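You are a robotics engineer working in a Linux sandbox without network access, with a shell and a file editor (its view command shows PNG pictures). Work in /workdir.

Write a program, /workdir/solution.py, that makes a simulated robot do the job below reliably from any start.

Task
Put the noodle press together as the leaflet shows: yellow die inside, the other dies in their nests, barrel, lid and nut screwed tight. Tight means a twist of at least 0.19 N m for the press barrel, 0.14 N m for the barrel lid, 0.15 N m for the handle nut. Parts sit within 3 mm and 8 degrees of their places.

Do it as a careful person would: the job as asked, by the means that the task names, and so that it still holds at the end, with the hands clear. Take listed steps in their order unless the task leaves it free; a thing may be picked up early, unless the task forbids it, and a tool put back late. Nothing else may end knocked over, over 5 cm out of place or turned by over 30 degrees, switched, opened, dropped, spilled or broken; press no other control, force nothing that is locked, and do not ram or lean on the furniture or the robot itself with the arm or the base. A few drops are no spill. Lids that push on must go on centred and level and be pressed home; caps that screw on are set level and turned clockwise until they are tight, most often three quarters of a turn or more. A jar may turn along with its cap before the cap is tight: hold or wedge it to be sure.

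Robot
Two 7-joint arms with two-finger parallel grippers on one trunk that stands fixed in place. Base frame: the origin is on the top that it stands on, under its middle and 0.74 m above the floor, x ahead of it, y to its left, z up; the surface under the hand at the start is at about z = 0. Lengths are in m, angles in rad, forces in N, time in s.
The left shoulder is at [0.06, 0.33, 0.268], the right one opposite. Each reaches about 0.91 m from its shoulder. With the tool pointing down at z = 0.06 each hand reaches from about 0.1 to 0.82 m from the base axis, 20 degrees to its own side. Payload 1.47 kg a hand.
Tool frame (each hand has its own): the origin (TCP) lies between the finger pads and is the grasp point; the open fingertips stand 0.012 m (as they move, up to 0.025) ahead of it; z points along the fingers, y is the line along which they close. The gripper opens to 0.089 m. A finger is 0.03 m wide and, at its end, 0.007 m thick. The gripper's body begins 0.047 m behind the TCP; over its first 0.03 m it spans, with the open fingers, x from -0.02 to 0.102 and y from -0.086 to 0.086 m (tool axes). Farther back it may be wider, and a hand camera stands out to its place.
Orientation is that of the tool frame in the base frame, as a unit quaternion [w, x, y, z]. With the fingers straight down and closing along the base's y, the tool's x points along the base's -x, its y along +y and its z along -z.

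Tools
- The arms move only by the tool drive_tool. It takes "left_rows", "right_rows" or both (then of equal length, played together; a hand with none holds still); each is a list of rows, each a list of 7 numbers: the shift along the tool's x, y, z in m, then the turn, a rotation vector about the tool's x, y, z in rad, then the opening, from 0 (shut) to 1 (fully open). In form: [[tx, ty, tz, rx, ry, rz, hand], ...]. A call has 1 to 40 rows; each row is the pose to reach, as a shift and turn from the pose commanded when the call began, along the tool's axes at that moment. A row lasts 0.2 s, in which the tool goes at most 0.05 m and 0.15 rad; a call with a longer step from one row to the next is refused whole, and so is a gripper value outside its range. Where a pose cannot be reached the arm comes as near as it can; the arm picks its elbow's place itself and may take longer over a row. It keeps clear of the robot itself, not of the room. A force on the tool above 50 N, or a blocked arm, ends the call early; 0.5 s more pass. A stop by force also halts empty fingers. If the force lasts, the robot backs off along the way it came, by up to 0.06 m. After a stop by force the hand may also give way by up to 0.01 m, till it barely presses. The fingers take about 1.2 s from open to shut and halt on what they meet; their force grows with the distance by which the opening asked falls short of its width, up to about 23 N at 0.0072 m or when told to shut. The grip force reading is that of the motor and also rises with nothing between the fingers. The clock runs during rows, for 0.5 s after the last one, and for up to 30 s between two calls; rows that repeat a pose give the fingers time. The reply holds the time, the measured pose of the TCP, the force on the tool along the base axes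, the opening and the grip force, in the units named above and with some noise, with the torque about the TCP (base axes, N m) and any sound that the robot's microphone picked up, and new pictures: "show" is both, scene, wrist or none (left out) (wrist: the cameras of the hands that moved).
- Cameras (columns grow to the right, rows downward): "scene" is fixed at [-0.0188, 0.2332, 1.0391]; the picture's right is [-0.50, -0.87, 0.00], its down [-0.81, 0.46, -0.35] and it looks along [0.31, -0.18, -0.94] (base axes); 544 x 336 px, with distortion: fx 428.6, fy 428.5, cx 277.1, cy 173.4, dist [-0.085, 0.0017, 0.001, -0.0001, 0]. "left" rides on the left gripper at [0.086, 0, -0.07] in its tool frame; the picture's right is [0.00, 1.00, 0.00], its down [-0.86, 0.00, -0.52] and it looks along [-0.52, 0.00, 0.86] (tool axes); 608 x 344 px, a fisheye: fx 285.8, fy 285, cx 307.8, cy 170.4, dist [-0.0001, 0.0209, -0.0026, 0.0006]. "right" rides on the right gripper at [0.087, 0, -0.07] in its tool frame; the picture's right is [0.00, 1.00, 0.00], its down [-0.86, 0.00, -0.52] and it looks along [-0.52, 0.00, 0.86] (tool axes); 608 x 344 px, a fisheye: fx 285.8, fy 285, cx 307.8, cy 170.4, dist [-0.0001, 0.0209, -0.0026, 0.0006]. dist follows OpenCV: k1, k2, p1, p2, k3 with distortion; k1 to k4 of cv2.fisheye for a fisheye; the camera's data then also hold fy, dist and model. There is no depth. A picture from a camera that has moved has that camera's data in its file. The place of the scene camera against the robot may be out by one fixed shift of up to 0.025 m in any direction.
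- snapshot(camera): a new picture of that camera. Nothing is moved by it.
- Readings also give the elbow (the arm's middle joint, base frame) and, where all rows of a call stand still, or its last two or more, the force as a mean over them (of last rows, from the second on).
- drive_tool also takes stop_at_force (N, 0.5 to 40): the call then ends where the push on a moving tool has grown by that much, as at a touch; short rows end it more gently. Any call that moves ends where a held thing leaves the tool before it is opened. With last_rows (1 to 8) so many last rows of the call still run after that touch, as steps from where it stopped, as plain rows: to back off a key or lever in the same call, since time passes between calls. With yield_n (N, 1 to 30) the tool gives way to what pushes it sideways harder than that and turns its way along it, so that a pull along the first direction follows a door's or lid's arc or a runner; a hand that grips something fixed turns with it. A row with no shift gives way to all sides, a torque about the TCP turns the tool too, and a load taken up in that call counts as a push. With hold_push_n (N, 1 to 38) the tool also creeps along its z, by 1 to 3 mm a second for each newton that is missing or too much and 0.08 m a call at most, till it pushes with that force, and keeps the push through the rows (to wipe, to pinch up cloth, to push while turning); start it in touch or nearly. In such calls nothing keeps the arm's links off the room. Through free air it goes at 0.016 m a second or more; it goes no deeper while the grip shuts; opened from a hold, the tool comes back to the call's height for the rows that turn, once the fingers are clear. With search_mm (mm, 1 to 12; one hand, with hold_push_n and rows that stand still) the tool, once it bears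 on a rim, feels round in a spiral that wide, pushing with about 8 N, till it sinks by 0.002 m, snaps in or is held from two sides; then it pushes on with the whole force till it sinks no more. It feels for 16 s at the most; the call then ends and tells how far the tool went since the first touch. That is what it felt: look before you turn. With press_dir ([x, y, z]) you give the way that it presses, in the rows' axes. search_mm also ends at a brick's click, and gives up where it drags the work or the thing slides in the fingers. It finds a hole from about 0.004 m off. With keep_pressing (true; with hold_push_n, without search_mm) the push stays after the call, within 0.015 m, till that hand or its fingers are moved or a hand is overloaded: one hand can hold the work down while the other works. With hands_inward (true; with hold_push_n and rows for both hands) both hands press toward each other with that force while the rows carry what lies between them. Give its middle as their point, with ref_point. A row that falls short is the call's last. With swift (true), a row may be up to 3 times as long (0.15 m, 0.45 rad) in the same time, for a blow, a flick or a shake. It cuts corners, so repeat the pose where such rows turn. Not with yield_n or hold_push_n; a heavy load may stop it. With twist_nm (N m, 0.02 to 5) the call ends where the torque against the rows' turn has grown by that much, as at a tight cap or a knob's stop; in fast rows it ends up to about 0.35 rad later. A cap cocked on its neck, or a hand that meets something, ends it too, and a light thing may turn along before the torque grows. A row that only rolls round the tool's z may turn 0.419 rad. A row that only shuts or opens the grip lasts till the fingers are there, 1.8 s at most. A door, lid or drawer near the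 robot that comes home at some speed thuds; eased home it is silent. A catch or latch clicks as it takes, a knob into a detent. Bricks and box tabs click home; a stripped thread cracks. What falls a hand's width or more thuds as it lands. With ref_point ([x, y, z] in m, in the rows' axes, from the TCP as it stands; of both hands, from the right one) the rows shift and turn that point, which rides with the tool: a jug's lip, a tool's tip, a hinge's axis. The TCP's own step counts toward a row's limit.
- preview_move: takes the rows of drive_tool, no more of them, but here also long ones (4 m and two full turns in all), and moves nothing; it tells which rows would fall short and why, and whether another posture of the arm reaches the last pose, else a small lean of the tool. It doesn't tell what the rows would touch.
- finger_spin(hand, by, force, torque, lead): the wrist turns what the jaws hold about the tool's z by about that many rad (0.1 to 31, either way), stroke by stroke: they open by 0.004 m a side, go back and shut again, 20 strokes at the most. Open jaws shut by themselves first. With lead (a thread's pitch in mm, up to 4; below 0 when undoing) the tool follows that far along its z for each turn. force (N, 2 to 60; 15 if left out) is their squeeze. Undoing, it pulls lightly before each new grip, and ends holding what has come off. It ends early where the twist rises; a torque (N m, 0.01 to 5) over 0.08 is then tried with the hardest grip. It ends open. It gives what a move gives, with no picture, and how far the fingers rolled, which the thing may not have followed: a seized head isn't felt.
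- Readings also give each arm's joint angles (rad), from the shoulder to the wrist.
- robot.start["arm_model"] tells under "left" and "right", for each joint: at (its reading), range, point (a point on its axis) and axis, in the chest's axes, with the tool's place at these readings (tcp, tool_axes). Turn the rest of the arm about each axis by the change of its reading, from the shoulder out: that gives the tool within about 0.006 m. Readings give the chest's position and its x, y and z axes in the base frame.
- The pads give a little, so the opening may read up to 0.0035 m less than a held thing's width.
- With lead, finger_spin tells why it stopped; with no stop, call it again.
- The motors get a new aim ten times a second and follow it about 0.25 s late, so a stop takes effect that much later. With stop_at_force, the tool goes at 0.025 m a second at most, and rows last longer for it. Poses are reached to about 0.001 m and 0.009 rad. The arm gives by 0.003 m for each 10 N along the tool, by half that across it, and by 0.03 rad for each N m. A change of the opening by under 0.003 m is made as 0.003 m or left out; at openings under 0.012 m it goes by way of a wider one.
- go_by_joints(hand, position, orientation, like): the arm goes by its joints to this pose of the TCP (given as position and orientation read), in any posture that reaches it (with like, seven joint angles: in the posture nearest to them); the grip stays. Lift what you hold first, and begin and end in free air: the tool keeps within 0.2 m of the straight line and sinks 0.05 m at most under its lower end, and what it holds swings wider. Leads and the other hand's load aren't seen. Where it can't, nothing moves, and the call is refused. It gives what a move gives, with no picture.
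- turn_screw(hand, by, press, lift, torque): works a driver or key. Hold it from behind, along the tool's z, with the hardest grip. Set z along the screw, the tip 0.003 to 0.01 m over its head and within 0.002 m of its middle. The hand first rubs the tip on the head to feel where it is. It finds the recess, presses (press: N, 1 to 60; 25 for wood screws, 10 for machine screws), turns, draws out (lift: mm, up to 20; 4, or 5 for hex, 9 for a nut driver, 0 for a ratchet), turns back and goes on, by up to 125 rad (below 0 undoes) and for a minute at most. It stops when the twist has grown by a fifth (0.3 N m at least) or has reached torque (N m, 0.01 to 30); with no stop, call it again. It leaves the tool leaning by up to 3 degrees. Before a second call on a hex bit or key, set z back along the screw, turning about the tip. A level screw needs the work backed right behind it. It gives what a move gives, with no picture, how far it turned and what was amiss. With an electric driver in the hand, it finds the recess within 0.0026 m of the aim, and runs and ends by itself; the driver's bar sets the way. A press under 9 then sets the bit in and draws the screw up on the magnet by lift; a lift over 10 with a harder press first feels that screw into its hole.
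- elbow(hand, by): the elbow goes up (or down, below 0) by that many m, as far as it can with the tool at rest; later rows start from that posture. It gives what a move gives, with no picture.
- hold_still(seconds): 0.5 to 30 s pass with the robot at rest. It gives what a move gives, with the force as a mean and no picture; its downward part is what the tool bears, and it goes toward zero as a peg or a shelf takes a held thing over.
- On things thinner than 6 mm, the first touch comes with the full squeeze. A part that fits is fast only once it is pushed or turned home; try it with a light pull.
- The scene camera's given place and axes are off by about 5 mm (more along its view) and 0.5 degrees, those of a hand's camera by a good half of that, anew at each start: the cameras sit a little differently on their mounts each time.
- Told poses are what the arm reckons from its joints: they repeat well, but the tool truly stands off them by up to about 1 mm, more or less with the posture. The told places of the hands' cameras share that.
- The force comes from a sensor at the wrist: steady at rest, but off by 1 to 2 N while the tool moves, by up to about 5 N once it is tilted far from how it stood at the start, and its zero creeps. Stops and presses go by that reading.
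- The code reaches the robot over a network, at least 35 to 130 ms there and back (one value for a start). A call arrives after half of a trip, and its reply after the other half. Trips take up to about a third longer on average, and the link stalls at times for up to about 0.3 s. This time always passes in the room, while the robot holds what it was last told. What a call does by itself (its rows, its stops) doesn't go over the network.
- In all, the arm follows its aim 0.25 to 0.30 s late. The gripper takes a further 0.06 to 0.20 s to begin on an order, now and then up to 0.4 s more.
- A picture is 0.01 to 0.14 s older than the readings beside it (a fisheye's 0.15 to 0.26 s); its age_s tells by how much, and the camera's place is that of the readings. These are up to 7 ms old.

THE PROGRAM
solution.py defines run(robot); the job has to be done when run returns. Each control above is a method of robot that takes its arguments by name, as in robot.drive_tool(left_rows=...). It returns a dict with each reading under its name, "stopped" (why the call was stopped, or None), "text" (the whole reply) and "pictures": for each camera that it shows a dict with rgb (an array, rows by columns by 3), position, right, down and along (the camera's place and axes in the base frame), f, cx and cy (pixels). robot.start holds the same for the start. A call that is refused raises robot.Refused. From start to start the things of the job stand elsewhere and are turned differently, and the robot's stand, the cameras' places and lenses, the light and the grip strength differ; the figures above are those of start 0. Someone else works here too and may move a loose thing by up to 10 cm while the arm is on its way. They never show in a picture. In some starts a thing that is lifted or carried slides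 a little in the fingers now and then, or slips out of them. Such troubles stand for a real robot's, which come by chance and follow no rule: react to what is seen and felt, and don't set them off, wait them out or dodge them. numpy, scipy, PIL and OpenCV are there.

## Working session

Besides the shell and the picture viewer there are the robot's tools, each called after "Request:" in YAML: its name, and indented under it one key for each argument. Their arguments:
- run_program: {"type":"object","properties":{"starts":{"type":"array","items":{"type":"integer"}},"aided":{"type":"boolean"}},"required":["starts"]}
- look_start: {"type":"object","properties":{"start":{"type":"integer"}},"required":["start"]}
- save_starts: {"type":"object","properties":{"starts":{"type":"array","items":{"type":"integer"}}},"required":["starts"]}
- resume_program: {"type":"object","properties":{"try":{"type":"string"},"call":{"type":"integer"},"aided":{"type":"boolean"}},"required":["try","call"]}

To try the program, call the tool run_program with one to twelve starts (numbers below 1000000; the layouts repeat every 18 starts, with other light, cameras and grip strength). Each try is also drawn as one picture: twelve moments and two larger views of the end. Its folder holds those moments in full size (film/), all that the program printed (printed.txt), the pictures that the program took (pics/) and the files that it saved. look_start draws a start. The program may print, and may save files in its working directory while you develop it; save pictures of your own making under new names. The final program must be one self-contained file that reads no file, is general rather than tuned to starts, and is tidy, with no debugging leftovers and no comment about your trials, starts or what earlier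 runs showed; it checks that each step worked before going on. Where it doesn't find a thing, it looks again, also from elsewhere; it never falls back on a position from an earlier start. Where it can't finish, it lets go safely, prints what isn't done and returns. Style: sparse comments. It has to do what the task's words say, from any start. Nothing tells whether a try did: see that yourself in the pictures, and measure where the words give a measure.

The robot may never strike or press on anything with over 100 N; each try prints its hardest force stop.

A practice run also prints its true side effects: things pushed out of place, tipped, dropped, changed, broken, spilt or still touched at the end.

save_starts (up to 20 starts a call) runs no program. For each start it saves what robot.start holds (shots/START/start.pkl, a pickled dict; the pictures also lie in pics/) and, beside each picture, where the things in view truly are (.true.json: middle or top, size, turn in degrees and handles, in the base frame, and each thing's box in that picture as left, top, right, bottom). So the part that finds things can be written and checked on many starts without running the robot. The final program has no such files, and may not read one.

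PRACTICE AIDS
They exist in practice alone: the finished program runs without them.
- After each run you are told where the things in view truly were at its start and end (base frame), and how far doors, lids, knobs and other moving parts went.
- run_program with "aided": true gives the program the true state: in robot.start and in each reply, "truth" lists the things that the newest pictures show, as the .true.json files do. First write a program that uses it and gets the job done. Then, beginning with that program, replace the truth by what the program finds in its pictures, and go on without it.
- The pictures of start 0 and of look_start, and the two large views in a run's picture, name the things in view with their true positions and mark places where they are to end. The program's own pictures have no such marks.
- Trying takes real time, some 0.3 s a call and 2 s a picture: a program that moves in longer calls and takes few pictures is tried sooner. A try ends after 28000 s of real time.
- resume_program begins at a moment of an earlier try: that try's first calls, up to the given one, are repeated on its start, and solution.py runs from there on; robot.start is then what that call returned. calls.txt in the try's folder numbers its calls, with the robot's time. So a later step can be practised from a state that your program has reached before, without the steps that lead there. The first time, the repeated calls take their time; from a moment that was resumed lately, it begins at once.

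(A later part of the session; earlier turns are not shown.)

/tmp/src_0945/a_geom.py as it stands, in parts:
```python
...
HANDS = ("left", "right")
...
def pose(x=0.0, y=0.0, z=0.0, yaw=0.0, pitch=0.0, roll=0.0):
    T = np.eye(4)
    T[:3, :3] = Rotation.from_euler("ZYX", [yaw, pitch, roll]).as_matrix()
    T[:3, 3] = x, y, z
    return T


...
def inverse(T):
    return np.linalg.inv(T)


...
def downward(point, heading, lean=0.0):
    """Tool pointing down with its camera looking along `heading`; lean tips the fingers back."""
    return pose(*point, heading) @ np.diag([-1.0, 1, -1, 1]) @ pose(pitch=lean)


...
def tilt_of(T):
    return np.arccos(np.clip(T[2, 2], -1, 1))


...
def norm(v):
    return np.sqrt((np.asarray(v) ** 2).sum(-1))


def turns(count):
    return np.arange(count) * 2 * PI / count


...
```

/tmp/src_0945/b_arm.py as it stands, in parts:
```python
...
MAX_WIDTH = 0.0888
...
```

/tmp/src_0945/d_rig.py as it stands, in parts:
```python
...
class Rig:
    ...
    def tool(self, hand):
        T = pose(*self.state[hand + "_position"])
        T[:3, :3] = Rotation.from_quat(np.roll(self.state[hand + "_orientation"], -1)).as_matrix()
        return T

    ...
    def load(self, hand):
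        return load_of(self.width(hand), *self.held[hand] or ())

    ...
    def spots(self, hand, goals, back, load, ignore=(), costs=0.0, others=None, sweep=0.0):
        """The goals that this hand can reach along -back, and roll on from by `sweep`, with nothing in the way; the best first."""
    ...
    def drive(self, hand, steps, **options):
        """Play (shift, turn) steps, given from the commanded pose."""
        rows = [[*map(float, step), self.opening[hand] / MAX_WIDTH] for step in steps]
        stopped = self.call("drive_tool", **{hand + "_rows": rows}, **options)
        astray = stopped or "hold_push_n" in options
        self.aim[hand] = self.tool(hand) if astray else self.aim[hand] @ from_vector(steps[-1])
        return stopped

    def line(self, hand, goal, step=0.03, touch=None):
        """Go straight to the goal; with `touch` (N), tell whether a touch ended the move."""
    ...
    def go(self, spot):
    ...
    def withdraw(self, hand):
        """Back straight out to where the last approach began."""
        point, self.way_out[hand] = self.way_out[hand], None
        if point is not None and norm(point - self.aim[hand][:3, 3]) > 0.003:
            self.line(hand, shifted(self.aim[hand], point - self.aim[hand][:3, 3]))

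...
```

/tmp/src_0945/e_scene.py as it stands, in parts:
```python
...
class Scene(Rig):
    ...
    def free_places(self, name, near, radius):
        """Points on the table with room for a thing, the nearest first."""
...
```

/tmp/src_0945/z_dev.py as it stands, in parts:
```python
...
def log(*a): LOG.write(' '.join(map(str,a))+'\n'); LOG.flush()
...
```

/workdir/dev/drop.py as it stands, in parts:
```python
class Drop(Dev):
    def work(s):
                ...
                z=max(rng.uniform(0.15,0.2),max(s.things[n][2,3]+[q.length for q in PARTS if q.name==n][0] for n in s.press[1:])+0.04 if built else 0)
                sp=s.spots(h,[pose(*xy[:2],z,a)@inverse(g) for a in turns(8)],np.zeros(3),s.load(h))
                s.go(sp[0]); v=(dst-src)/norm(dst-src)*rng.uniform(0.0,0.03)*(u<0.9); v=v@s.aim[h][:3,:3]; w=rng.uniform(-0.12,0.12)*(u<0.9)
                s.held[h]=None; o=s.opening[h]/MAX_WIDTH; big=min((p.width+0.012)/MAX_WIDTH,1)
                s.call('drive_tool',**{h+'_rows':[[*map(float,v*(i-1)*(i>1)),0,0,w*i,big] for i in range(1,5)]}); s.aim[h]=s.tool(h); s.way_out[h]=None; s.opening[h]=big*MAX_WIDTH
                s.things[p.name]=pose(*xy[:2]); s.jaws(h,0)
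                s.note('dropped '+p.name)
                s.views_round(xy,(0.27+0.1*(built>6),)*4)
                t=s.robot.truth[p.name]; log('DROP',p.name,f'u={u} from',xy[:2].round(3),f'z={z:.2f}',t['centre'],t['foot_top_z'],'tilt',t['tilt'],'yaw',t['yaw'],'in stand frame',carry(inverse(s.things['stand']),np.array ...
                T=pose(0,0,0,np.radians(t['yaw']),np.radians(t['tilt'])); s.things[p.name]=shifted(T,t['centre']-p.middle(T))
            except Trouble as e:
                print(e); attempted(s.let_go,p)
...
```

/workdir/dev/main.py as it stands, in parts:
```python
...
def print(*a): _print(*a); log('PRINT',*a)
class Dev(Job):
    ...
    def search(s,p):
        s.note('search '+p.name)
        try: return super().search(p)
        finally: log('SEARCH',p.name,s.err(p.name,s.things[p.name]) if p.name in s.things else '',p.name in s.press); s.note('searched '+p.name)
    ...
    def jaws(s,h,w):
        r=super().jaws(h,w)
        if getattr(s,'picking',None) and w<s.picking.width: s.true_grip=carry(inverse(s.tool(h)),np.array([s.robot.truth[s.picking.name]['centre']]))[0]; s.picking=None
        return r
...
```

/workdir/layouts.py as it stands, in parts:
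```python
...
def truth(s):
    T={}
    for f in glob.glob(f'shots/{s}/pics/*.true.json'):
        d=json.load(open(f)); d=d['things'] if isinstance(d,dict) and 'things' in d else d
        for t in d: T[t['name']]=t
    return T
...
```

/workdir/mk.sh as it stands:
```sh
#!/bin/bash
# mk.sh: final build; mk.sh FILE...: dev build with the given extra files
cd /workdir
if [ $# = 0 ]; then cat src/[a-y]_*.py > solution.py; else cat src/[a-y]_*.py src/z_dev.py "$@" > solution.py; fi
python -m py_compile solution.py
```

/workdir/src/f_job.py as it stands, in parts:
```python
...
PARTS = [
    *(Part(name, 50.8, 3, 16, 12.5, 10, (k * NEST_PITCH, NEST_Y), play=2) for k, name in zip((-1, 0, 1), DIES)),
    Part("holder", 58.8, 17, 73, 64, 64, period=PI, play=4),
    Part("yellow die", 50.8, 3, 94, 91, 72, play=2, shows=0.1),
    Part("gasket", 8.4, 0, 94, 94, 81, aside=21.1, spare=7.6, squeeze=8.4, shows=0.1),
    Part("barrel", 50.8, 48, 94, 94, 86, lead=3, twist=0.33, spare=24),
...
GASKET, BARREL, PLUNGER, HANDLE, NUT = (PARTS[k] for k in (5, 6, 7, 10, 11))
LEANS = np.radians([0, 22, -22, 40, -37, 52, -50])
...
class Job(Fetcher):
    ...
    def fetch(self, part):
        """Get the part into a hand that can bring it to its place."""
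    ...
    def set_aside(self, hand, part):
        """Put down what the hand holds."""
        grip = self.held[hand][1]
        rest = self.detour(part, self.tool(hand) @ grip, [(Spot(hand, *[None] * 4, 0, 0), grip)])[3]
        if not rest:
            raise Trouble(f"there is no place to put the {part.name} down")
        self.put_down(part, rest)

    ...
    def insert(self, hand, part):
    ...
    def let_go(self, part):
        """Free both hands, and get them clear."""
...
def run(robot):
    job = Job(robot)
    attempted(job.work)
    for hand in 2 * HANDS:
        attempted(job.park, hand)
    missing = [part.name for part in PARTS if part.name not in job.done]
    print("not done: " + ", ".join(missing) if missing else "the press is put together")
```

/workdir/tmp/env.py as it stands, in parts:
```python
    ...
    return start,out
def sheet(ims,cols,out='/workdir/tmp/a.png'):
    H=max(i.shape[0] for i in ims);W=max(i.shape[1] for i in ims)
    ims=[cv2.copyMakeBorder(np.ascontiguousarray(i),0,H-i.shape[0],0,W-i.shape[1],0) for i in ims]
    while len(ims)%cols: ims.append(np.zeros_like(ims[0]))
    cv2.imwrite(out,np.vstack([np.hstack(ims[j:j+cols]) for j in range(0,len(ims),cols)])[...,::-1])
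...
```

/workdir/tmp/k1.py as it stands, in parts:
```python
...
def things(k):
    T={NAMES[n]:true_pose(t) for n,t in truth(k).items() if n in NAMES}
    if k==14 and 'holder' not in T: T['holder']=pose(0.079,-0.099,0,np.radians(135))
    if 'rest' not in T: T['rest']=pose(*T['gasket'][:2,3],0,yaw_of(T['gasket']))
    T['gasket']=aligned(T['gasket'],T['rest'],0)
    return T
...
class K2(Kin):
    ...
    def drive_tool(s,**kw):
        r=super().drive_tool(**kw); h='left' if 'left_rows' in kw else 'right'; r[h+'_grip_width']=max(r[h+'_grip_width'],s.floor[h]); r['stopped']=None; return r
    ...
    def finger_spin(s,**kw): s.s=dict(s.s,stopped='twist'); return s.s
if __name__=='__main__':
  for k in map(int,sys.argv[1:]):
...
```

View /workdir/runs/034_start49/film.png

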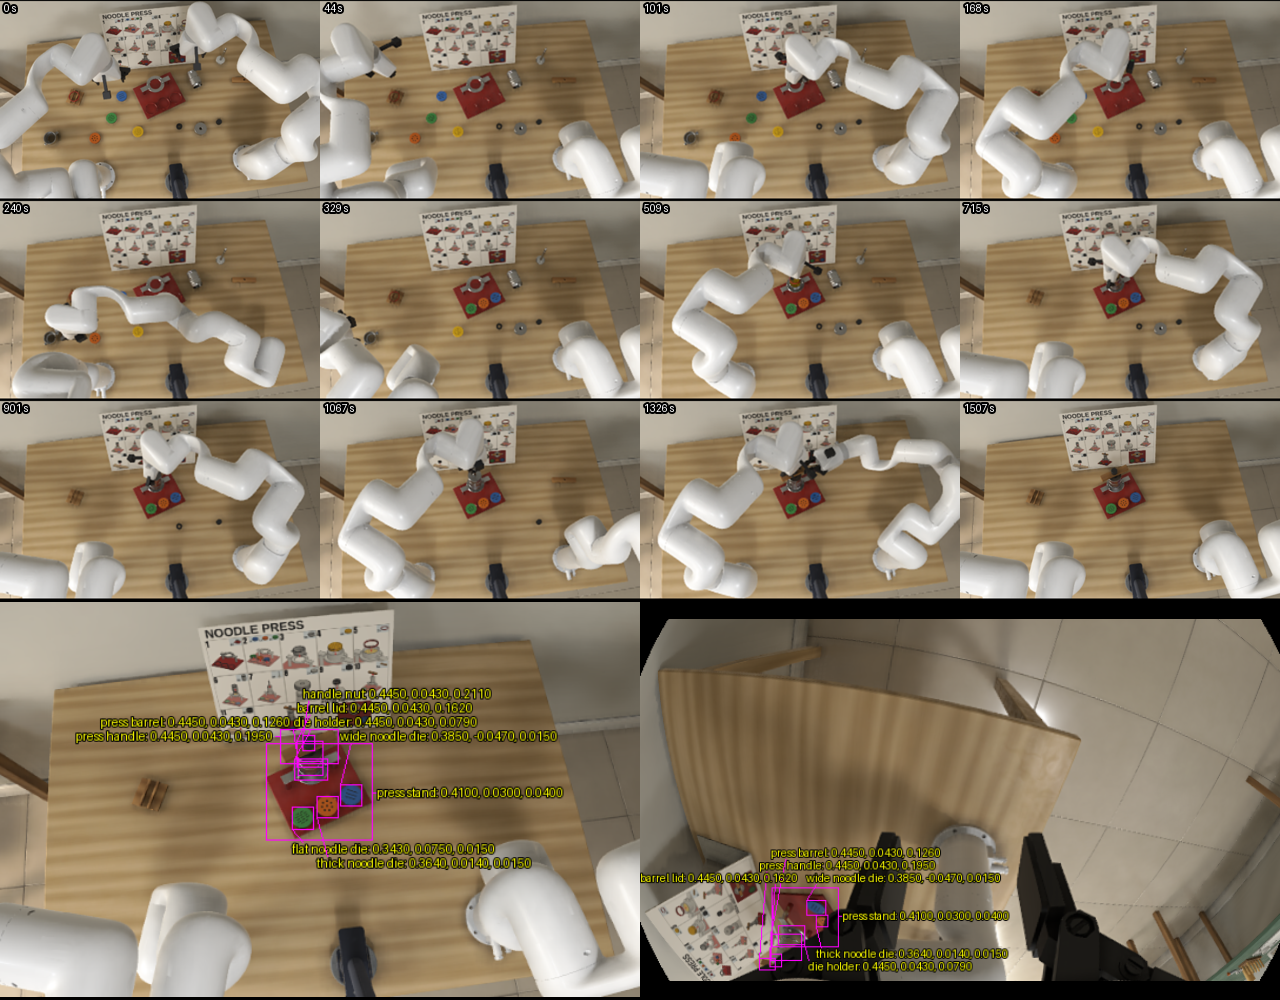

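```bash
cd /workdir && ls runs/034_start49/pics | grep png | tr '\n' ' '; echo; cat runs/034_start49/pics/$(ls runs/034_start49/pics | grep json | sed -n 45p); echo; python - <<'E'
import json,glob
for r,c in(('034_start49',(0.445,0.043)),('034_start26',(0.249,0.032))):
    print(r,[(f.split('/')[-1][:-5],round(j['position'][2],2)) for f in sorted(glob.glob(f'runs/{r}/pics/*.json')) for j in [json.load(open(f))] if abs(j['position'][0]-c[0])<0.1 and abs(j['position'][1]-c[1])<0.1])
E
```

```text
000_left.png 000_right.png 000_scene.png 003_left.png 007_right.png 016_left.png 020_left.png 023_left.png 025_left.png 029_left.png 033_left.png 044_right.png 047_right.png 051_right.png 055_right.png 059_right.png 063_right.png 066_right.png 068_right.png 077_left.png 080_left.png 082_left.png 085_left.png 098_right.png 101_right.png 109_right.png 116_right.png 125_right.png 127_right.png 138_right.png 144_right.png 149_right.png 151_right.png 159_right.png 166_right.png 175_left.png 177_left.png 181_left.png 185_left.png 187_left.png 189_left.png 192_left.png 195_left.png 204_left.png 210_left.png 221_right.png 223_right.png 230_right.png 236_right.png 238_right.png 241_right.png 244_right.png 253_left.png 255_left.png 263_left.png 269_left.png 279_right.png 281_right.png 304_left.png 306_left.png 312_left.png 319_left.png 328_right.png 352_right.png 355_right.png 357_right.png 365_right.png 371_right.png 382_left.png 384_left.png 392_left.png 398_left.png 408_right.png 434_right.png 443_left.png 445_left.png 452_left.png 459_left.png 466_right.png 468_right.png 475_right.png 487_right.png 500_left.png 502_left.png 508_left.png 514_left.png 530_left.png 583_left.png 
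{"position": [0.5011, -0.0222, 0.2645], "right": [-0.7596, -0.6504, 0.0009], "down": [-0.5579, 0.6524, 0.513], "along": [-0.3343, 0.3891, -0.8584], "f": 285.8, "cx": 307.8, "cy": 170.4, "fy": 285.0, "dist": [-0.0001, 0.0209, -0.0026, 0.0006], "model": "fisheye", "age_s": 0.223}
034_start49 [('023_left', 0.42), ('047_right', 0.43), ('063_right', 0.32), ('066_right', 0.25), ('068_right', 0.32), ('080_left', 0.32), ('082_left', 0.25), ('085_left', 0.32), ('138_right', 0.15), ('144_right', 0.25), ('159_right', 0.15), ('166_right', 0.25), ('204_left', 0.22), ('210_left', 0.26), ('230_right', 0.23), ('236_right', 0.25), ('238_right', 0.27), ('241_right', 0.27), ('244_right', 0.27), ('263_left', 0.22), ('269_left', 0.25), ('312_left', 0.27), ('319_left', 0.3), ('328_right', 0.3), ('352_right', 0.3), ('365_right', 0.39), ('371_right', 0.4), ('392_left', 0.35), ('398_left', 0.35), ('408_right', 0.35), ('434_right', 0.35), ('452_left', 0.35), ('459_left', 0.35), ('475_right', 0.35), ('487_right', 0.35), ('508_left', 0.35), ('514_left', 0.35), ('530_left', 0.35), ('583_left', 0.35)]
034_start26 [('057_right', 0.25), ('061_right', 0.32), ('066_right', 0.32), ('077_left', 0.25), ('080_left', 0.32), ('085_left', 0.32), ('204_left', 0.22), ('210_left', 0.26), ('232_right', 0.23), ('238_right', 0.25), ('256_right', 0.23), ('262_right', 0.25), ('274_left', 0.27), ('283_right', 0.27), ('287_right', 0.27), ('324_left', 0.27), ('330_left', 0.3), ('341_right', 0.3), ('365_right', 0.3), ('378_right', 0.39), ('384_right', 0.4), ('397_right', 0.35), ('404_right', 0.35), ('407_right', 0.35), ('433_right', 0.35), ('453_left', 0.35), ('460_left', 0.35), ('478_left', 0.35), ('488_left', 0.35), ('501_left', 0.35), ('507_left', 0.35), ('523_right', 0.35), ('576_right', 0.35)]
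```

```bash
cd /workdir && cat > tmp/cp.py <<'E'
"""cp.py RUN x y z half pic.. : crops of a final run's pictures round a point"""
import sys,json,glob,cv2,numpy as np
def crop(run,n,p,half=0.05,size=200):
    f=glob.glob(f'/workdir/runs/{run}/pics/{int(n):03d}_*.png')[0]; j=json.load(open(f[:-3]+'json')); im=cv2.imread(f)
    R=np.array([j['right'],j['down'],j['along']]); l=R@(np.array(p)-j['position']); s=np.hypot(*l[:2]); a=np.arctan2(s,l[2])
    uv=l[:2]*a*np.polyval(np.r_[j['dist'][::-1],1],a*a)/s*j['f']+(j['cx'],j['cy']); h=half/np.linalg.norm(l)*j['f']
    k=size/2/h; out=cv2.warpAffine(im,np.array([[k,0,size/2-k*uv[0]],[0,k,size/2-k*uv[1]]]),(size,size),flags=cv2.INTER_CUBIC)
    out=(255*np.clip(out/np.percentile(out,99.5),0,1)**0.8).astype(np.uint8)[::-1,::-1].copy()
    cv2.putText(out,f'{run[-2:]}:{n}',(2,12),0,0.4,(0,255,255)); return out
def save(ims,cols):
    while len(ims)%cols: ims.append(ims[0]*0)
    cv2.imwrite('/workdir/tmp/a.png',np.vstack([np.hstack(ims[i:i+cols]) for i in range(0,len(ims),cols)]))
if __name__=='__main__':
    a=sys.argv; save([crop(a[1],n,list(map(float,a[2:5])),float(a[5])) for n in a[6:]],min(len(a)-6,6))
E
python - <<'E'
import sys; sys.path.insert(0,'tmp'); from cp import *
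save([crop('034_start49',n,(0.445,0.043,0.09)) for n in(230,236,238,241,244,269)]+[crop('034_start26',n,(0.249,0.032,0.09)) for n in(238,256,262,274,283,287)],6)
E
```

```text
(no output)
```

View /workdir/tmp/a.png

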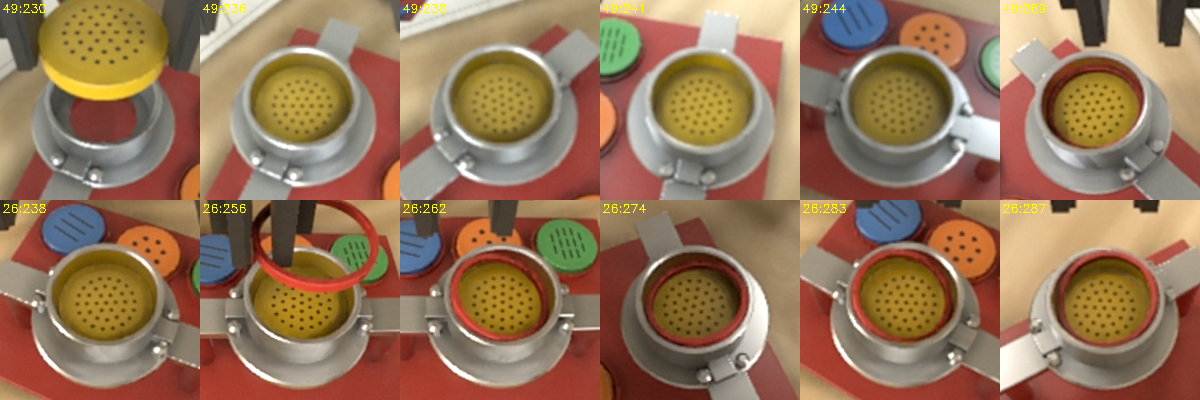

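```bash
cd /workdir && grep -h "^DROP" runs/032_*/log.txt | sed -e 's/from \[[^]]*\]//' -e 's/ yaw [-0-9.]*//' -e 's/\[[^]]*\] \[/[/' -e 's/in stand frame//' | awk '{print}' | cut -c6-120 | sort | awk '{printf "%s\n",$0}' | grep -v "tilt 0 " ; echo; grep -h "^DROP" runs/032_*/log.txt | wc -l; grep -c "slipped out" runs/03[013]_*/printed.txt runs/028*/printed.txt 2>/dev/null | tr '\n' ' ' | sed 's/runs\///g; s/\/printed.txt//g'
```

```text
barrel u=0.0  z=0.15 [-0.005, 0.06] tilt 90  [-0.138 -0.279  0.028]
barrel u=0.6  z=0.19 [-0.009, 0.064] tilt 90  [0.17  0.015 0.028]
barrel u=0.85  z=0.17 [-0.011, 0.066] tilt 90  [-0.006  0.169  0.028]
blue die u=0.4  z=0.15 [-0.001, 0.021] tilt 13  [-0.224 -0.034  0.01 ]
blue die u=0.75  z=0.17 [-0.002, 0.029] tilt 22  [ 0.107 -0.031  0.013]
buffer ring u=0.4  z=0.15 [0.0, 0.012] tilt 180  [-0.    -0.123  0.006]
buffer ring u=0.6  z=0.16 [0.0, 0.012] tilt 180  [-0.211 -0.061  0.006]
gasket u=0.03  z=0.19 [0.0, 0.005] tilt 180  [0.24  0.09  0.003]
handle u=0.6  z=0.19 [0.0, 0.024] tilt 90  [0.17  0.04  0.012]
handle u=1.0  z=0.18 [0.231, 0.248] tilt 1  [0.002 0.031 0.239]
lid u=0.6  z=0.20 [0.0, 0.018] tilt 180  [ 0.274 -0.036  0.009]
lid u=0.6  z=0.21 [0.009, 0.041] tilt 13  [ 0.008 -0.067  0.025]
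lid u=0.85  z=0.19 [0.015, 0.043] tilt 172  [-0.049 -0.016  0.029]
lid u=0.93  z=0.16 [0.024, 0.042] tilt 180  [-0.009 -0.063  0.033]
nut u=0.6  z=0.17 [-0.004, 0.029] tilt 90  [0.032 0.151 0.012]
nut u=0.6  z=0.18 [0.009, 0.035] tilt 19  [ 0.083 -0.077  0.022]
orange die u=0.75  z=0.17 [0.009, 0.036] tilt 161  [ 0.059 -0.046  0.022]
plunger u=0.75  z=0.15 [-0.022, 0.049] tilt 99  [ 0.012 -0.184  0.013]
plunger u=0.75  z=0.16 [-0.027, 0.064] tilt 104  [ 0.102 -0.019  0.019]
plunger u=0.85  z=0.19 [-0.019, 0.046] tilt 99  [0.203 0.064 0.013]
plunger u=0.85  z=0.19 [-0.023, 0.049] tilt 99  [-0.208  0.031  0.013]
plunger u=0.85  z=0.19 [-0.026, 0.052] tilt 99  [0.209 0.237 0.013]

39
030_start0:0 030_start2:0 030_start3:0 030_start4:0 030_start5:0 030_start6:0 031_start1:2 031_start14:0 031_start15:0 031_start17:0 031_start3:0 031_start9:0 033_start10:2 033_start14:0 033_start16:1 033_start2:0 033_start24:2 033_start8:2 028_start1:1 028_start11:0 028_start12:0 028_start13:0 
```

```bash
cd /workdir && cat > dev/slip.py <<'E'

MODE={}
class Slip(Dev):
    """test harness: lets go of chosen parts on purpose, to practise the recovery"""
    count=None
    def survey(s,names):
        super().survey(names)
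        s.rng=rng=np.random.default_rng(int(s.robot.start['pictures']['scene']['rgb'].sum()))
        s.todo={p.name:'slip' for p in rng.choice(PARTS,NSLIP,replace=False)}
        s.todo.update({p.name:'tilt' for p in rng.choice([p for p in PARTS if p.name in TILT],NTILT,replace=False)}); s.todo.update(MODE)
        log('TODO',s.todo)
    def pick(s,p,spot,grip):
        if s.todo.get(p.name)=='slip': s.count=int(s.rng.integers(1,6))
        super().pick(p,spot,grip)
        if s.todo.get(p.name)=='tilt':
            del s.todo[p.name]; h=spot.hand; g=s.held[h][1]; xy=s.free_places(p.name,s.tool(h)[:3,3],0.06)[0]
            turn=pose(roll=np.radians(88)) if p is HANDLE else pose(pitch=np.radians(s.rng.choice([-1,1])*(112 if p is not PLUNGER else 50)))
            for z in np.arange(0.05,0.25,0.02):
                sp=s.spots(h,[downward((*xy,z),a)@t for a in turns(12) for t in (turn,inverse(turn))],(0,0,0.06),s.load(h))
                for x in sp[:4]:
                    try: s.go(x); s.line(h,x.goal); break
                    except NoWay: pass
                else: continue
                s.drop(h,0)
    def drop(s,h,speed):
        name=s.held[h][0]; p=[p for p in PARTS if p.name==name][0]; s.count=None; s.todo.pop(name,0)
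        a=s.rng.uniform(0,7); v=speed*np.array([np.cos(a),np.sin(a),0.3])@s.aim[h][:3,:3]; w=s.rng.uniform(-4,4)*speed
        big=min((p.width+0.012)/MAX_WIDTH,1); log('DROP',name,s.tool(h)[:3,3].round(3))
        s.robot.drive_tool(**{h+'_rows':[[*map(float,v*(i-1)),0,0,float(w*(i-1)),big] for i in (1,2,3,2,1,1,1)]})
        s.drive(h,np.zeros((1,6)))
    def call(s,method,**kw):
        r=super().call(method,**kw)
        for h in HANDS:
            if s.held[h] and s.count:
                s.count-=1
                if not s.count: s.drop(h,0.012*(method=='go_by_joints'))
        return r
    def release(s,*a): s.count=None; return super().release(*a)
Dev=Slip
E
cat > /tmp/cfg.py <<'E'
NSLIP,NTILT,TILT=2,2,('lid','green die','yellow die','nut','plunger','holder'); MODE={'handle':'tilt'}
E
./mk.sh dev/main.py dev/slip.py /tmp/cfg.py
```

```text
(no output)
```

Request:
run_program:
  starts: [8,13,11,6]
  aided: true

```text
start 8: the program ran to its end; ended at 2383 s after 961 calls; force stops 0; side effects: none; picture: runs/035_start8/film.png
truly, at the start (base frame, m): press stand middle [0.281, 0.013, 0.04], turned 60.0 degrees; thin noodle die middle [0.104, 0.167, 0.005], turned 134.0 degrees; flat noodle die middle [0.342, 0.532, 0.005], turned -151.0 degrees; thick noodle die middle [0.236, 0.272, 0.005], turned 172.0 degrees; wide noodle die middle [0.552, 0.373, 0.005], turned 97.0 degrees; die holder middle [0.232, 0.423, 0.015], turned 163.0 degrees; barrel gasket middle [0.348, 0.331, 0.017], turned -104.0 degrees; press plunger middle [0.387, -0.251, 0.066], turned 173.0 degrees; buffer ring middle [0.189, -0.198, 0.006], turned 172.0 degrees; press handle middle [0.242, -0.34, 0.008], turned 17.0 degrees; press barrel middle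 [0.473, -0.039, 0.028], turned 111.0 degrees; barrel lid middle [0.398, -0.373, 0.009], turned -1.0 degrees; handle nut middle [0.324, -0.233, 0.009], turned 51.0 degrees; wooden rest middle [0.348, 0.331, 0.007], turned -104.0 degrees; leaflet middle [0.657, 0.069, 0.133], turned -89.0 degrees
truly, at the end (base frame, m): press stand middle [0.281, 0.013, 0.04], turned 60.0 degrees; flat noodle die middle [0.293, -0.066, 0.015], turned -171.0 degrees; thick noodle die middle [0.324, -0.01, 0.015], turned -64.0 degrees; wide noodle die middle [0.356, 0.045, 0.015], turned 14.0 degrees; die holder middle [0.249, 0.032, 0.079], turned 59.0 degrees; buffer ring middle [0.249, 0.032, 0.177], turned 38.0 degrees; press handle middle [0.249, 0.032, 0.195], turned 61.0 degrees; press barrel middle [0.249, 0.032, 0.126], turned 168.0 degrees; barrel lid middle [0.249, 0.032, 0.162], turned 155.0 degrees; handle nut middle [0.249, 0.032, 0.211], turned 128.0 degrees
the left arm left its way (None)
the green die slipped out
the gasket slipped out
the barrel slipped out
the right arm left its way (None)
the lid slipped out
the buffer ring slipped out
the buffer ring does not seem to sit in its place
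the press is put together

start 13: the program ran to its end; ended at 2241 s after 821 calls; force stops 0; side effects: none; picture: runs/035_start13/film.png
truly, at the start (base frame, m): press stand middle [0.41, 0.03, 0.04], turned -71.0 degrees; thin noodle die middle [0.243, 0.147, 0.005], turned 163.0 degrees; flat noodle die middle [0.322, 0.266, 0.005], turned 147.0 degrees; thick noodle die middle [0.236, 0.349, 0.005], turned 43.0 degrees; wide noodle die middle [0.426, 0.21, 0.005], turned 107.0 degrees; die holder middle [0.257, 0.552, 0.015], turned 130.0 degrees; barrel gasket middle [0.448, 0.438, 0.017], turned -113.0 degrees; press plunger middle [0.559, -0.301, 0.066], turned 123.0 degrees; buffer ring middle [0.245, -0.046, 0.006], turned 55.0 degrees; press handle middle [0.437, -0.397, 0.008], turned -97.0 degrees; press barrel middle [0.464, -0.149, 0.028], turned 14.0 degrees; barrel lid middle [0.221, -0.142, 0.009], turned -41.0 degrees; handle nut middle [0.244, -0.234, 0.009], turned -81.0 degrees; leaflet middle [0.658, 0.039, 0.133], turned -91.0 degrees; wooden rest middle [0.448, 0.438, 0.007], turned -113.0 degrees
truly, at the end (base frame, m): press stand middle [0.41, 0.03, 0.04], turned -71.0 degrees; flat noodle die middle [0.343, 0.074, 0.015], turned 158.0 degrees; thick noodle die middle [0.364, 0.013, 0.015], turned 140.0 degrees; wide noodle die middle [0.384, -0.046, 0.015], turned -123.0 degrees; die holder middle [0.444, 0.043, 0.079], turned 110.0 degrees; buffer ring middle [0.444, 0.042, 0.177], turned -29.0 degrees; press handle middle [0.445, 0.042, 0.195], turned -71.0 degrees; press barrel middle [0.444, 0.043, 0.126], turned -168.0 degrees; barrel lid middle [0.444, 0.043, 0.162], turned -130.0 degrees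; handle nut middle [0.445, 0.042, 0.211], turned -39.0 degrees
the right arm left its way (None)
the green die is not where it was
the right arm left its way (None)
the holder slipped out
the lid slipped out
the buffer ring slipped out
the press is put together

start 11: the program ran to its end; ended at 3302 s after 1208 calls; force stops 0; side effects: none; picture: runs/035_start11/film.png
truly, at the start (base frame, m): press stand middle [0.401, -0.102, 0.04], turned 4.0 degrees; thin noodle die middle [0.205, -0.043, 0.005], turned 44.0 degrees; flat noodle die middle [0.495, 0.198, 0.005], turned -103.0 degrees; thick noodle die middle [0.526, 0.045, 0.005], turned -101.0 degrees; wide noodle die middle [0.425, 0.106, 0.005], turned -32.0 degrees; die holder middle [0.131, 0.199, 0.015], turned -79.0 degrees; barrel gasket middle [0.259, 0.156, 0.017], turned -106.0 degrees; press plunger middle [0.267, -0.588, 0.066], turned -155.0 degrees; buffer ring middle [0.465, -0.364, 0.006], turned 104.0 degrees; press handle middle [0.269, -0.263, 0.008], turned 16.0 degrees; press barrel middle [0.358, -0.418, 0.028], turned -165.0 degrees; barrel lid middle [0.475, -0.621, 0.009], turned 105.0 degrees; handle nut middle [0.291, -0.494, 0.009], turned -80.0 degrees; leaflet middle [0.648, -0.219, 0.133], turned -94.0 degrees; wooden rest middle [0.259, 0.156, 0.007], turned -106.0 degrees
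truly, at the end (base frame, m): press stand middle [0.401, -0.102, 0.04], turned 4.0 degrees; flat noodle die middle [0.341, -0.155, 0.015], turned 114.0 degrees; thick noodle die middle [0.405, -0.15, 0.015], turned -52.0 degrees; wide noodle die middle [0.468, -0.147, 0.015], turned -98.0 degrees; die holder middle [0.399, -0.065, 0.079], turned 4.0 degrees; press plunger middle [0.398, -0.065, 0.147], turned 88.0 degrees; buffer ring middle [0.398, -0.064, 0.177], turned 134.0 degrees; press handle middle [0.398, -0.065, 0.195], turned 4.0 degrees; press barrel middle [0.399, -0.065, 0.126], turned -174.0 degrees; barrel lid middle [0.399, -0.065, 0.162], turned -16.0 degrees; handle nut middle [0.398, -0.065, 0.211], turned -108.0 degrees
the left arm left its way (None)
the holder slipped out
the holder is not where it was
the holder is not where it was
the fingers did not close on the holder
the fingers met something on the way to the holder
no hand gets at the holder
no hand gets at the holder
the yellow die slipped out
the press is put together

start 6: the program ran to its end; ended at 1820 s after 705 calls; force stops 0; side effects: none; picture: runs/035_start6/film.png
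truly, at the start (base frame, m): press stand middle [0.407, -0.14, 0.04], turned -17.0 degrees; thin noodle die middle [0.368, 0.118, 0.005], turned -178.0 degrees; flat noodle die middle [0.597, 0.255, 0.005], turned 61.0 degrees; thick noodle die middle [0.299, 0.04, 0.005], turned 95.0 degrees; wide noodle die middle [0.374, 0.206, 0.005], turned 52.0 degrees; die holder middle [0.19, 0.117, 0.015], turned 1.0 degrees; barrel gasket middle [0.343, 0.354, 0.017], turned -127.0 degrees; press plunger middle [0.497, -0.398, 0.066], turned 5.0 degrees; buffer ring middle [0.21, -0.191, 0.006], turned -177.0 degrees; press handle middle [0.219, -0.448, 0.008], turned -57.0 degrees; press barrel middle [0.197, -0.12, 0.028], turned 0.0 degrees; barrel lid middle [0.191, -0.267, 0.009], turned 24.0 degrees; handle nut middle [0.41, -0.388, 0.009], turned -13.0 degrees; leaflet middle [0.653, -0.091, 0.133], turned -87.0 degrees
truly, at the end (base frame, m): press stand middle [0.407, -0.14, 0.04], turned -17.0 degrees; flat noodle die middle [0.332, -0.168, 0.015], turned 21.0 degrees; thick noodle die middle [0.393, -0.186, 0.015], turned -125.0 degrees; wide noodle die middle [0.454, -0.206, 0.015], turned 128.0 degrees; die holder middle [0.418, -0.105, 0.079], turned 163.0 degrees; buffer ring middle [0.418, -0.106, 0.177], turned -35.0 degrees; press handle middle [0.418, -0.106, 0.195], turned 163.0 degrees; press barrel middle [0.418, -0.105, 0.126], turned 112.0 degrees; barrel lid middle [0.418, -0.105, 0.162], turned -121.0 degrees; handle nut middle [0.418, -0.106, 0.211], turned 130.0 degrees
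the holder slipped out
the yellow die slipped out
the lid slipped out
the press is put together
```

```bash
cd /workdir; for k in 8 13 11 6; do echo "## $k"; grep -E "^(TODO|DROP|SEARCH|CLOSE|PRINT|PUT)" runs/035_start$k/log.txt | sed -e 's/, /,/g' -e 's/ \+/ /g' | cut -c1-130; done; grep -h "like=" runs/035_*/log.txt | sed -e 's/ F=.*dq=/ dq=/' -e 's/, /,/g' | cut -c1-190 | head -12
```

```text
## 8
TODO {'buffer ring': 'slip','lid': 'tilt','green die': 'tilt','handle': 'tilt'}
PRINT the left arm left its way (None)
PUT green die 0.3 [0.4303 0.4503 0.0312]
PRINT the green die slipped out
CLOSE green die s=0.52 4 [0.362 0.199 0.004] tilt 2 up
SEARCH green die err=[0.7,-0.5] z=0.0/0 tilt=0.0/0 yaw=0/40 False
PUT holder 0.2 [0.3361 0.5084 0.0474]
PRINT the gasket slipped out
CLOSE gasket s=0.49 4 [0.363 0.26 0.002] tilt 2 up
SEARCH gasket err=[0.6,-1.1] z=0.0/0 tilt=0.0/180 yaw=36/-11 False
PUT barrel 0.3 [ 0.46 -0.0848 0.0527]
PRINT the barrel slipped out
CLOSE barrel s=0.28 4 [ 0.405 -0.031 0.027] tilt 88 up
CLOSE barrel s=0.11 4 [0.269 0.012 0.113] tilt 112 up
CLOSE barrel s=0.09 4 [0.281 0.005 0.117] tilt 41 up
CLOSE barrel s=0.08 4 [0.249 0.077 0.145] tilt 161 up
SEARCH barrel err=[-0.1,-0.0] z=27.4/-11 tilt=90.0/90 yaw=-135/46 False
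PUT barrel 0.8 [ 0.457 -0.1427 0.0492]
PRINT the right arm left its way (None)
PUT lid 0.3 [ 0.4299 -0.3001 0.0341]
PRINT the lid slipped out
CLOSE lid s=0.50 4 [ 0.456 -0.277 0.009] tilt 2 up
SEARCH lid err=[0.1,-0.6] z=0.0/0 tilt=0.0/0 yaw=-8/-44 False
DROP buffer ring [ 0.238 -0.086 0.247]
PRINT the buffer ring slipped out
CLOSE buffer ring s=0.58 4 [ 0.223 -0.178 0.006] tilt 3 up
SEARCH buffer ring err=[-0.8,0.9] z=0.0/0 tilt=0.0/180 yaw=-29/12 False
PRINT the buffer ring does not seem to sit in its place
CLOSE buffer ring s=0.36 4 [0.25 0.031 0.2 ] tilt 21 up
SEARCH buffer ring err=[-0.5,0.5] z=195.3/189 tilt=20.5/160 yaw=-16/-17 False
PUT buffer ring 0.4 [0.4 0.18 0.0338]
DROP handle [ 0.4 -0.36 0.07]
DROP handle [ 0.4 -0.36 0.09]
DROP handle [ 0.4 -0.36 0.111]
DROP handle [ 0.4 -0.36 0.13]
DROP handle [ 0.4 -0.36 0.151]
DROP handle [ 0.401 -0.36 0.171]
DROP handle [ 0.4 -0.36 0.19]
DROP handle [ 0.4 -0.36 0.21]
DROP handle [ 0.4 -0.36 0.23]
PRINT the press is put together
## 13
TODO {'buffer ring': 'slip','holder': 'slip','green die': 'tilt','lid': 'tilt','handle': 'tilt'}
PRINT the right arm left its way (None)
PUT green die 0.3 [0.3401 0.2699 0.031 ]
PRINT the green die is not where it was
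CLOSE green die s=0.66 4 [0.424 0.289 0.005] tilt 2 up
SEARCH green die err=[-0.2,0.9] z=0.0/0 tilt=0.0/0 yaw=4/-59 False
PRINT the right arm left its way (None)
PUT orange die 0.4 [0.1601 0.0303 0.032 ]
DROP holder [0.476 0.27 0.206]
PRINT the holder slipped out
CLOSE holder s=0.44 4 [0.475 0.27 0.015] tilt 0 up
SEARCH holder err=[-0.9,1.1] z=0.0/0 tilt=0.0/0 yaw=116/115 False
PUT barrel 2.5 [ 0.346 -0.2075 0.0514]
DROP lid [ 0.4 -0.21 0.15]
PRINT the lid slipped out
CLOSE lid s=0.51 4 [ 0.377 -0.177 0.01 ] tilt 178 up
SEARCH lid err=[-0.5,1.3] z=17.9/0 tilt=180.0/180 yaw=15/-22 False
PUT lid 4.5 [ 0.4151 -0.2251 0.0438]
PUT lid 1.0 [ 0.4647 -0.1612 0.0241]
DROP buffer ring [ 0.245 -0.045 0.178]
PRINT the buffer ring slipped out
CLOSE buffer ring s=0.61 4 [ 0.244 -0.045 0.007] tilt 2 up
SEARCH buffer ring err=[-0.0,0.5] z=0.0/0 tilt=0.0/0 yaw=0/47 False
DROP handle [ 0.43 -0.39 0.07]
DROP handle [ 0.43 -0.39 0.09]
DROP handle [ 0.43 -0.39 0.109]
DROP handle [ 0.43 -0.39 0.13]
DROP handle [ 0.43 -0.39 0.15]
DROP handle [ 0.43 -0.39 0.17]
DROP handle [ 0.43 -0.39 0.19]
DROP handle [ 0.43 -0.39 0.21]
DROP handle [ 0.43 -0.39 0.23]
PRINT the press is put together
## 11
TODO {'yellow die': 'slip','green die': 'tilt','holder': 'tilt','handle': 'tilt'}
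PRINT the left arm left its way (None)
PUT green die 0.5 [0.2503 0.0603 0.0315]
DROP holder [0.46 0.18 0.15]
PRINT the holder slipped out
CLOSE holder s=0.36 4 [0.419 0.164 0.016] tilt 176 up
CLOSE holder s=0.13 4 [ 0.399 -0.07 0.058] tilt 145 up
CLOSE holder s=0.13 4 [ 0.4 -0.052 0.093] tilt 47 up
CLOSE holder s=0.15 4 [ 0.398 -0.054 0.077] tilt 31 up
SEARCH holder err=[-0.9,-0.1] z=29.7/0 tilt=180.0/180 yaw=67/-113 False
PUT holder 4.4 [0.52 0.1412 0.0546]
PRINT the holder is not where it was
CLOSE holder s=0.36 4 [0.52 0.09 0.015] tilt 179 up
CLOSE holder s=0.18 4 [ 0.4 -0.068 0.059] tilt 164 up
CLOSE holder s=0.16 4 [ 0.402 -0.056 0.075] tilt 32 up
CLOSE holder s=0.06 4 [ 0.393 -0.096 0.041] tilt 121 up
SEARCH holder err=[-0.4,0.5] z=29.7/0 tilt=180.0/180 yaw=90/-90 False
PUT holder 4.3 [0.535 0.135 0.0546]
PRINT the holder is not where it was
CLOSE holder s=0.39 4 [0.498 0.097 0.015] tilt 179 up
SEARCH holder err=[0.6,0.3] z=29.7/0 tilt=180.0/180 yaw=45/45 False
PUT holder 4.3 [0.505 0.165 0.0538]
PRINT the fingers did not close on the holder
CLOSE holder s=0.18 4 [ 0.568 -0.121 0.023] tilt 70 up
CLOSE holder s=0.36 4 [0.441 0.122 0.014] tilt 179 up
SEARCH holder err=[-0.0,0.1] z=29.7/0 tilt=180.0/180 yaw=169/169 False
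PUT holder 4.5 [0.5096 0.1881 0.0471]
PRINT the fingers met something on the way to the holder
CLOSE holder s=0.19 4 [ 0.571 -0.042 0.018] tilt 84 up
CLOSE holder s=0.16 4 [ 0.399 -0.058 0.074] tilt 21 up
CLOSE holder s=0.09 4 [ 0.398 -0.097 0.046] tilt 122 up
CLOSE holder s=0.08 4 [ 0.373 -0.07 0.054] tilt 97 up
SEARCH holder err=[97.4,-261.0] z=16.6/-18 tilt=84.2/90 yaw=85/115 False
PRINT no hand gets at the holder
CLOSE holder s=0.25 4 [0.474 0.219 0.031] tilt 89 up
CLOSE holder s=0.16 4 [ 0.398 -0.064 0.056] tilt 177 up
CLOSE holder s=0.07 4 [ 0.388 -0.069 0.044] tilt 77 up
CLOSE holder s=0.11 4 [ 0.447 -0.064 0.098] tilt 91 up
SEARCH holder err=[-0.1,-0.5] z=29.3/-18 tilt=90.0/90 yaw=-65/115 False
PRINT no hand gets at the holder
CLOSE holder s=0.47 4 [0.535 0.223 0.014] tilt 0 up
SEARCH holder err=[-0.2,0.4] z=0.0/0 tilt=0.0/0 yaw=126/125 False
DROP yellow die [ 0.203 -0.041 0.175]
PRINT the yellow die slipped out
CLOSE yellow die s=0.58 4 [ 0.203 -0.041 0.004] tilt 0 up
SEARCH yellow die err=[-0.5,1.2] z=0.0/0 tilt=0.0/0 yaw=4/49 False
PUT barrel 0.8 [ 0.373 -0.4273 0.0492]
DROP handle [ 0.4 -0.33 0.07]
DROP handle [ 0.4 -0.33 0.089]
DROP handle [ 0.4 -0.33 0.11]
DROP handle [ 0.4 -0.33 0.13]
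DROP handle [ 0.4 -0.33 0.15]
DROP handle [ 0.4 -0.33 0.188]
DROP handle [ 0.4 -0.33 0.21]
DROP handle [ 0.4 -0.33 0.23]
PRINT the press is put together
## 6
TODO {'lid': 'slip','yellow die': 'tilt','holder': 'tilt','handle': 'tilt'}
DROP holder [0.22 0.03 0.15]
PRINT the holder slipped out
CLOSE holder s=0.41 4 [0.265 0.089 0.015] tilt 1 up
SEARCH holder err=[0.6,0.3] z=0.0/0 tilt=0.0/0 yaw=90/90 False
DROP yellow die [0.399 0.12 0.15 ]
PRINT the yellow die slipped out
CLOSE yellow die s=0.66 4 [0.267 0.121 0.005] tilt 1 up
SEARCH yellow die err=[-0.1,1.0] z=0.0/0 tilt=0.0/0 yaw=32/26 False
PUT barrel 0.2 [ 0.1637 -0.0037 0.0527]
PUT lid 0.2 [ 0.1884 -0.0262 0.0375]
DROP lid [ 0.419 -0.105 0.283]
PRINT the lid slipped out
SEARCH lid err=[0.3,-0.3] z=161.0/161 tilt=0.0/0 yaw=-17/58 True
DROP handle [ 0.281 -0.42 0.07 ]
DROP handle [ 0.281 -0.421 0.09 ]
DROP handle [ 0.28 -0.42 0.11]
DROP handle [ 0.28 -0.42 0.13]
DROP handle [ 0.28 -0.42 0.15]
DROP handle [ 0.28 -0.42 0.17]
DROP handle [ 0.28 -0.42 0.19]
DROP handle [ 0.28 -0.42 0.21]
DROP handle [ 0.28 -0.42 0.23]
PUT handle 0.6 [ 0.2773 -0.33 0.037 ]
PRINT the press is put together
#19 go_by r t=45.1 p=[0.4311,-0.6573,0.3678] dq=0.220 like=[-0.7,-0.0,-0.03,1.66,0.03,1.4,-0.12] got=[-0.92,-0.0,0.18,1.67,0.03,1.4,-0.12]   
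#30 go_by r t=65.2 p=[0.3742,-0.6174,0.3302] dq=0.276 like=[-0.93,0.02,0.05,1.71,0.24,1.66,-2.39] got=[-0.66,0.03,-0.23,1.7,0.24,1.67,-2.4]   
#75 go_by l t=190.5 p=[0.1599,0.0601,0.3101] dq=0.930 like=[-0.11,0.53,0.75,2.17,0.81,2.19,-2.43] got=[0.75,0.42,-0.18,2.11,0.89,2.47,-2.69]   
#179 go_by r t=417.4 p=[0.5365,-0.4329,0.381] dq=0.210 like=[-0.21,0.05,0.0,1.54,-0.02,1.55,-1.1] got=[-0.41,0.05,0.21,1.55,-0.03,1.54,-1.09]   
#208 go_by r t=492.4 p=[0.5179,-0.4231,0.3329] dq=0.251 like=[-0.22,-0.04,0.03,1.78,-0.01,1.4,-0.11] got=[0.03,-0.04,-0.22,1.79,-0.02,1.4,-0.1]   
#213 go_by l t=502.2 p=[0.5152,0.177,0.2587] dq=0.259 like=[0.33,0.02,-0.01,1.93,-0.0,1.19,-1.7] got=[0.08,0.02,0.25,1.93,-0.01,1.19,-1.69]   
#219 go_by l t=514.7 p=[0.5171,0.1777,0.2586] dq=0.225 like=[0.32,0.02,0.0,1.93,-0.0,1.19,0.95] got=[0.54,0.02,-0.22,1.92,0.0,1.2,0.95]   
#257 go_by l t=599.3 p=[0.505,0.1937,0.269] dq=0.238 like=[0.26,-0.04,0.03,1.96,-0.0,1.21,-0.54] got=[0.5,-0.04,-0.2,1.96,-0.01,1.22,-0.53]   
#328 go_by l t=802.4 p=[0.5136,0.1815,0.2602] dq=0.253 like=[0.33,0.01,-0.01,1.94,-0.0,1.19,-1.4] got=[0.08,0.0,0.24,1.94,-0.0,1.19,-1.4]   
#333 go_by l t=812.7 p=[0.5135,0.1791,0.2598] dq=0.239 like=[0.33,0.01,-0.02,1.94,0.01,1.2,0.35] got=[0.57,0.01,-0.26,1.94,0.01,1.2,0.35]   
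#351 go_by l t=852.5 p=[0.5121,0.1933,0.2704] dq=0.234 like=[0.26,-0.02,0.03,1.94,-0.01,1.22,-0.24] got=[0.5,-0.01,-0.2,1.93,-0.01,1.22,-0.24]   
#476 go_by r t=1206.9 p=[0.5253,-0.4158,0.3008] dq=0.268 like=[-0.2,-0.02,0.03,1.85,-0.01,1.31,-1.04] got=[0.06,-0.02,-0.24,1.85,-0.01,1.31,-1.03]   
```

```bash
cd /workdir && cat > dev/upset.py <<'E'

class Upset(Dev):
    """test harness: upsets chosen parts on purpose, then lets the program recover them"""
    def upset(s,p):
        T=s.things[p.name]
        picks=s.picks(p,T,[0] if p in(HANDLE,PLUNGER) else LEANS[-2:]) or s.picks(p,T,LEANS[3:5])
        spot,grip=picks[0]; s.pick(p,spot,grip); h=spot.hand; g=s.held[h][1]
        xy=s.free_places(p.name,s.tool(h)[:3,3],0.08)[0]
        ts=[pose(roll=np.radians(a)) for a in(-62,62)] if p is HANDLE else [pose(pitch=np.radians(a)) for a in((-40,40) if p is PLUNGER else (-80,80))]
        if p not in(HANDLE,PLUNGER): ts=[max(ts,key=lambda t:tilt_of(downward((0,0,0),0)@t@g))]
        for z in np.arange(0.04,0.25,0.015):
            sp=s.spots(h,[downward((*xy,z),a)@t for a in turns(12) for t in ts],(0,0,0.12),s.load(h))
            if sp and sp[0].cost<4: break
        s.go(sp[0]); s.line(h,sp[0].goal); s.held[h]=None; s.things[p.name]=pose(*xy); s.jaws(h,p.open+0.03)
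        if p is HANDLE: s.line(h,s.aim[h]@pose(z=-0.05))
        s.withdraw(h); log('DROP',p.name,round(z,3))
    def work(s):
        s.survey([p.name for p in PARTS]); P={p.name:p for p in PARTS}
        for n in NAMELIST:
            p=P[n]; log('=====',n); s.doubts,s.tried=[],[]
            try:
                for k in range(3):
                    s.attempt=1
                    try: s.upset(p)
                    except Trouble as e: print('upset:',e); s.let_go(p)
                    s.search(p)
                    if 20<s.robot.truth[n]['tilt']<(160 if p is HANDLE else 200): break
                for s.attempt in range(1,7):
                    try:
                        if s.attempt>1: s.let_go(p); s.search(p)
                        h=s.fetch(p); log('GOT',n,s.robot.truth[n]['tilt'],s.robot.n); s.set_aside(h,p); break
                    except Trouble as e: print(e)
            except Trouble as e: print('gave up:',e)
Dev=Upset
E
echo "NAMELIST=['green die','handle','plunger','nut','yellow die']" > /tmp/cfg2.py
./mk.sh dev/main.py dev/upset.py /tmp/cfg2.py
```

```text
(no output)
```

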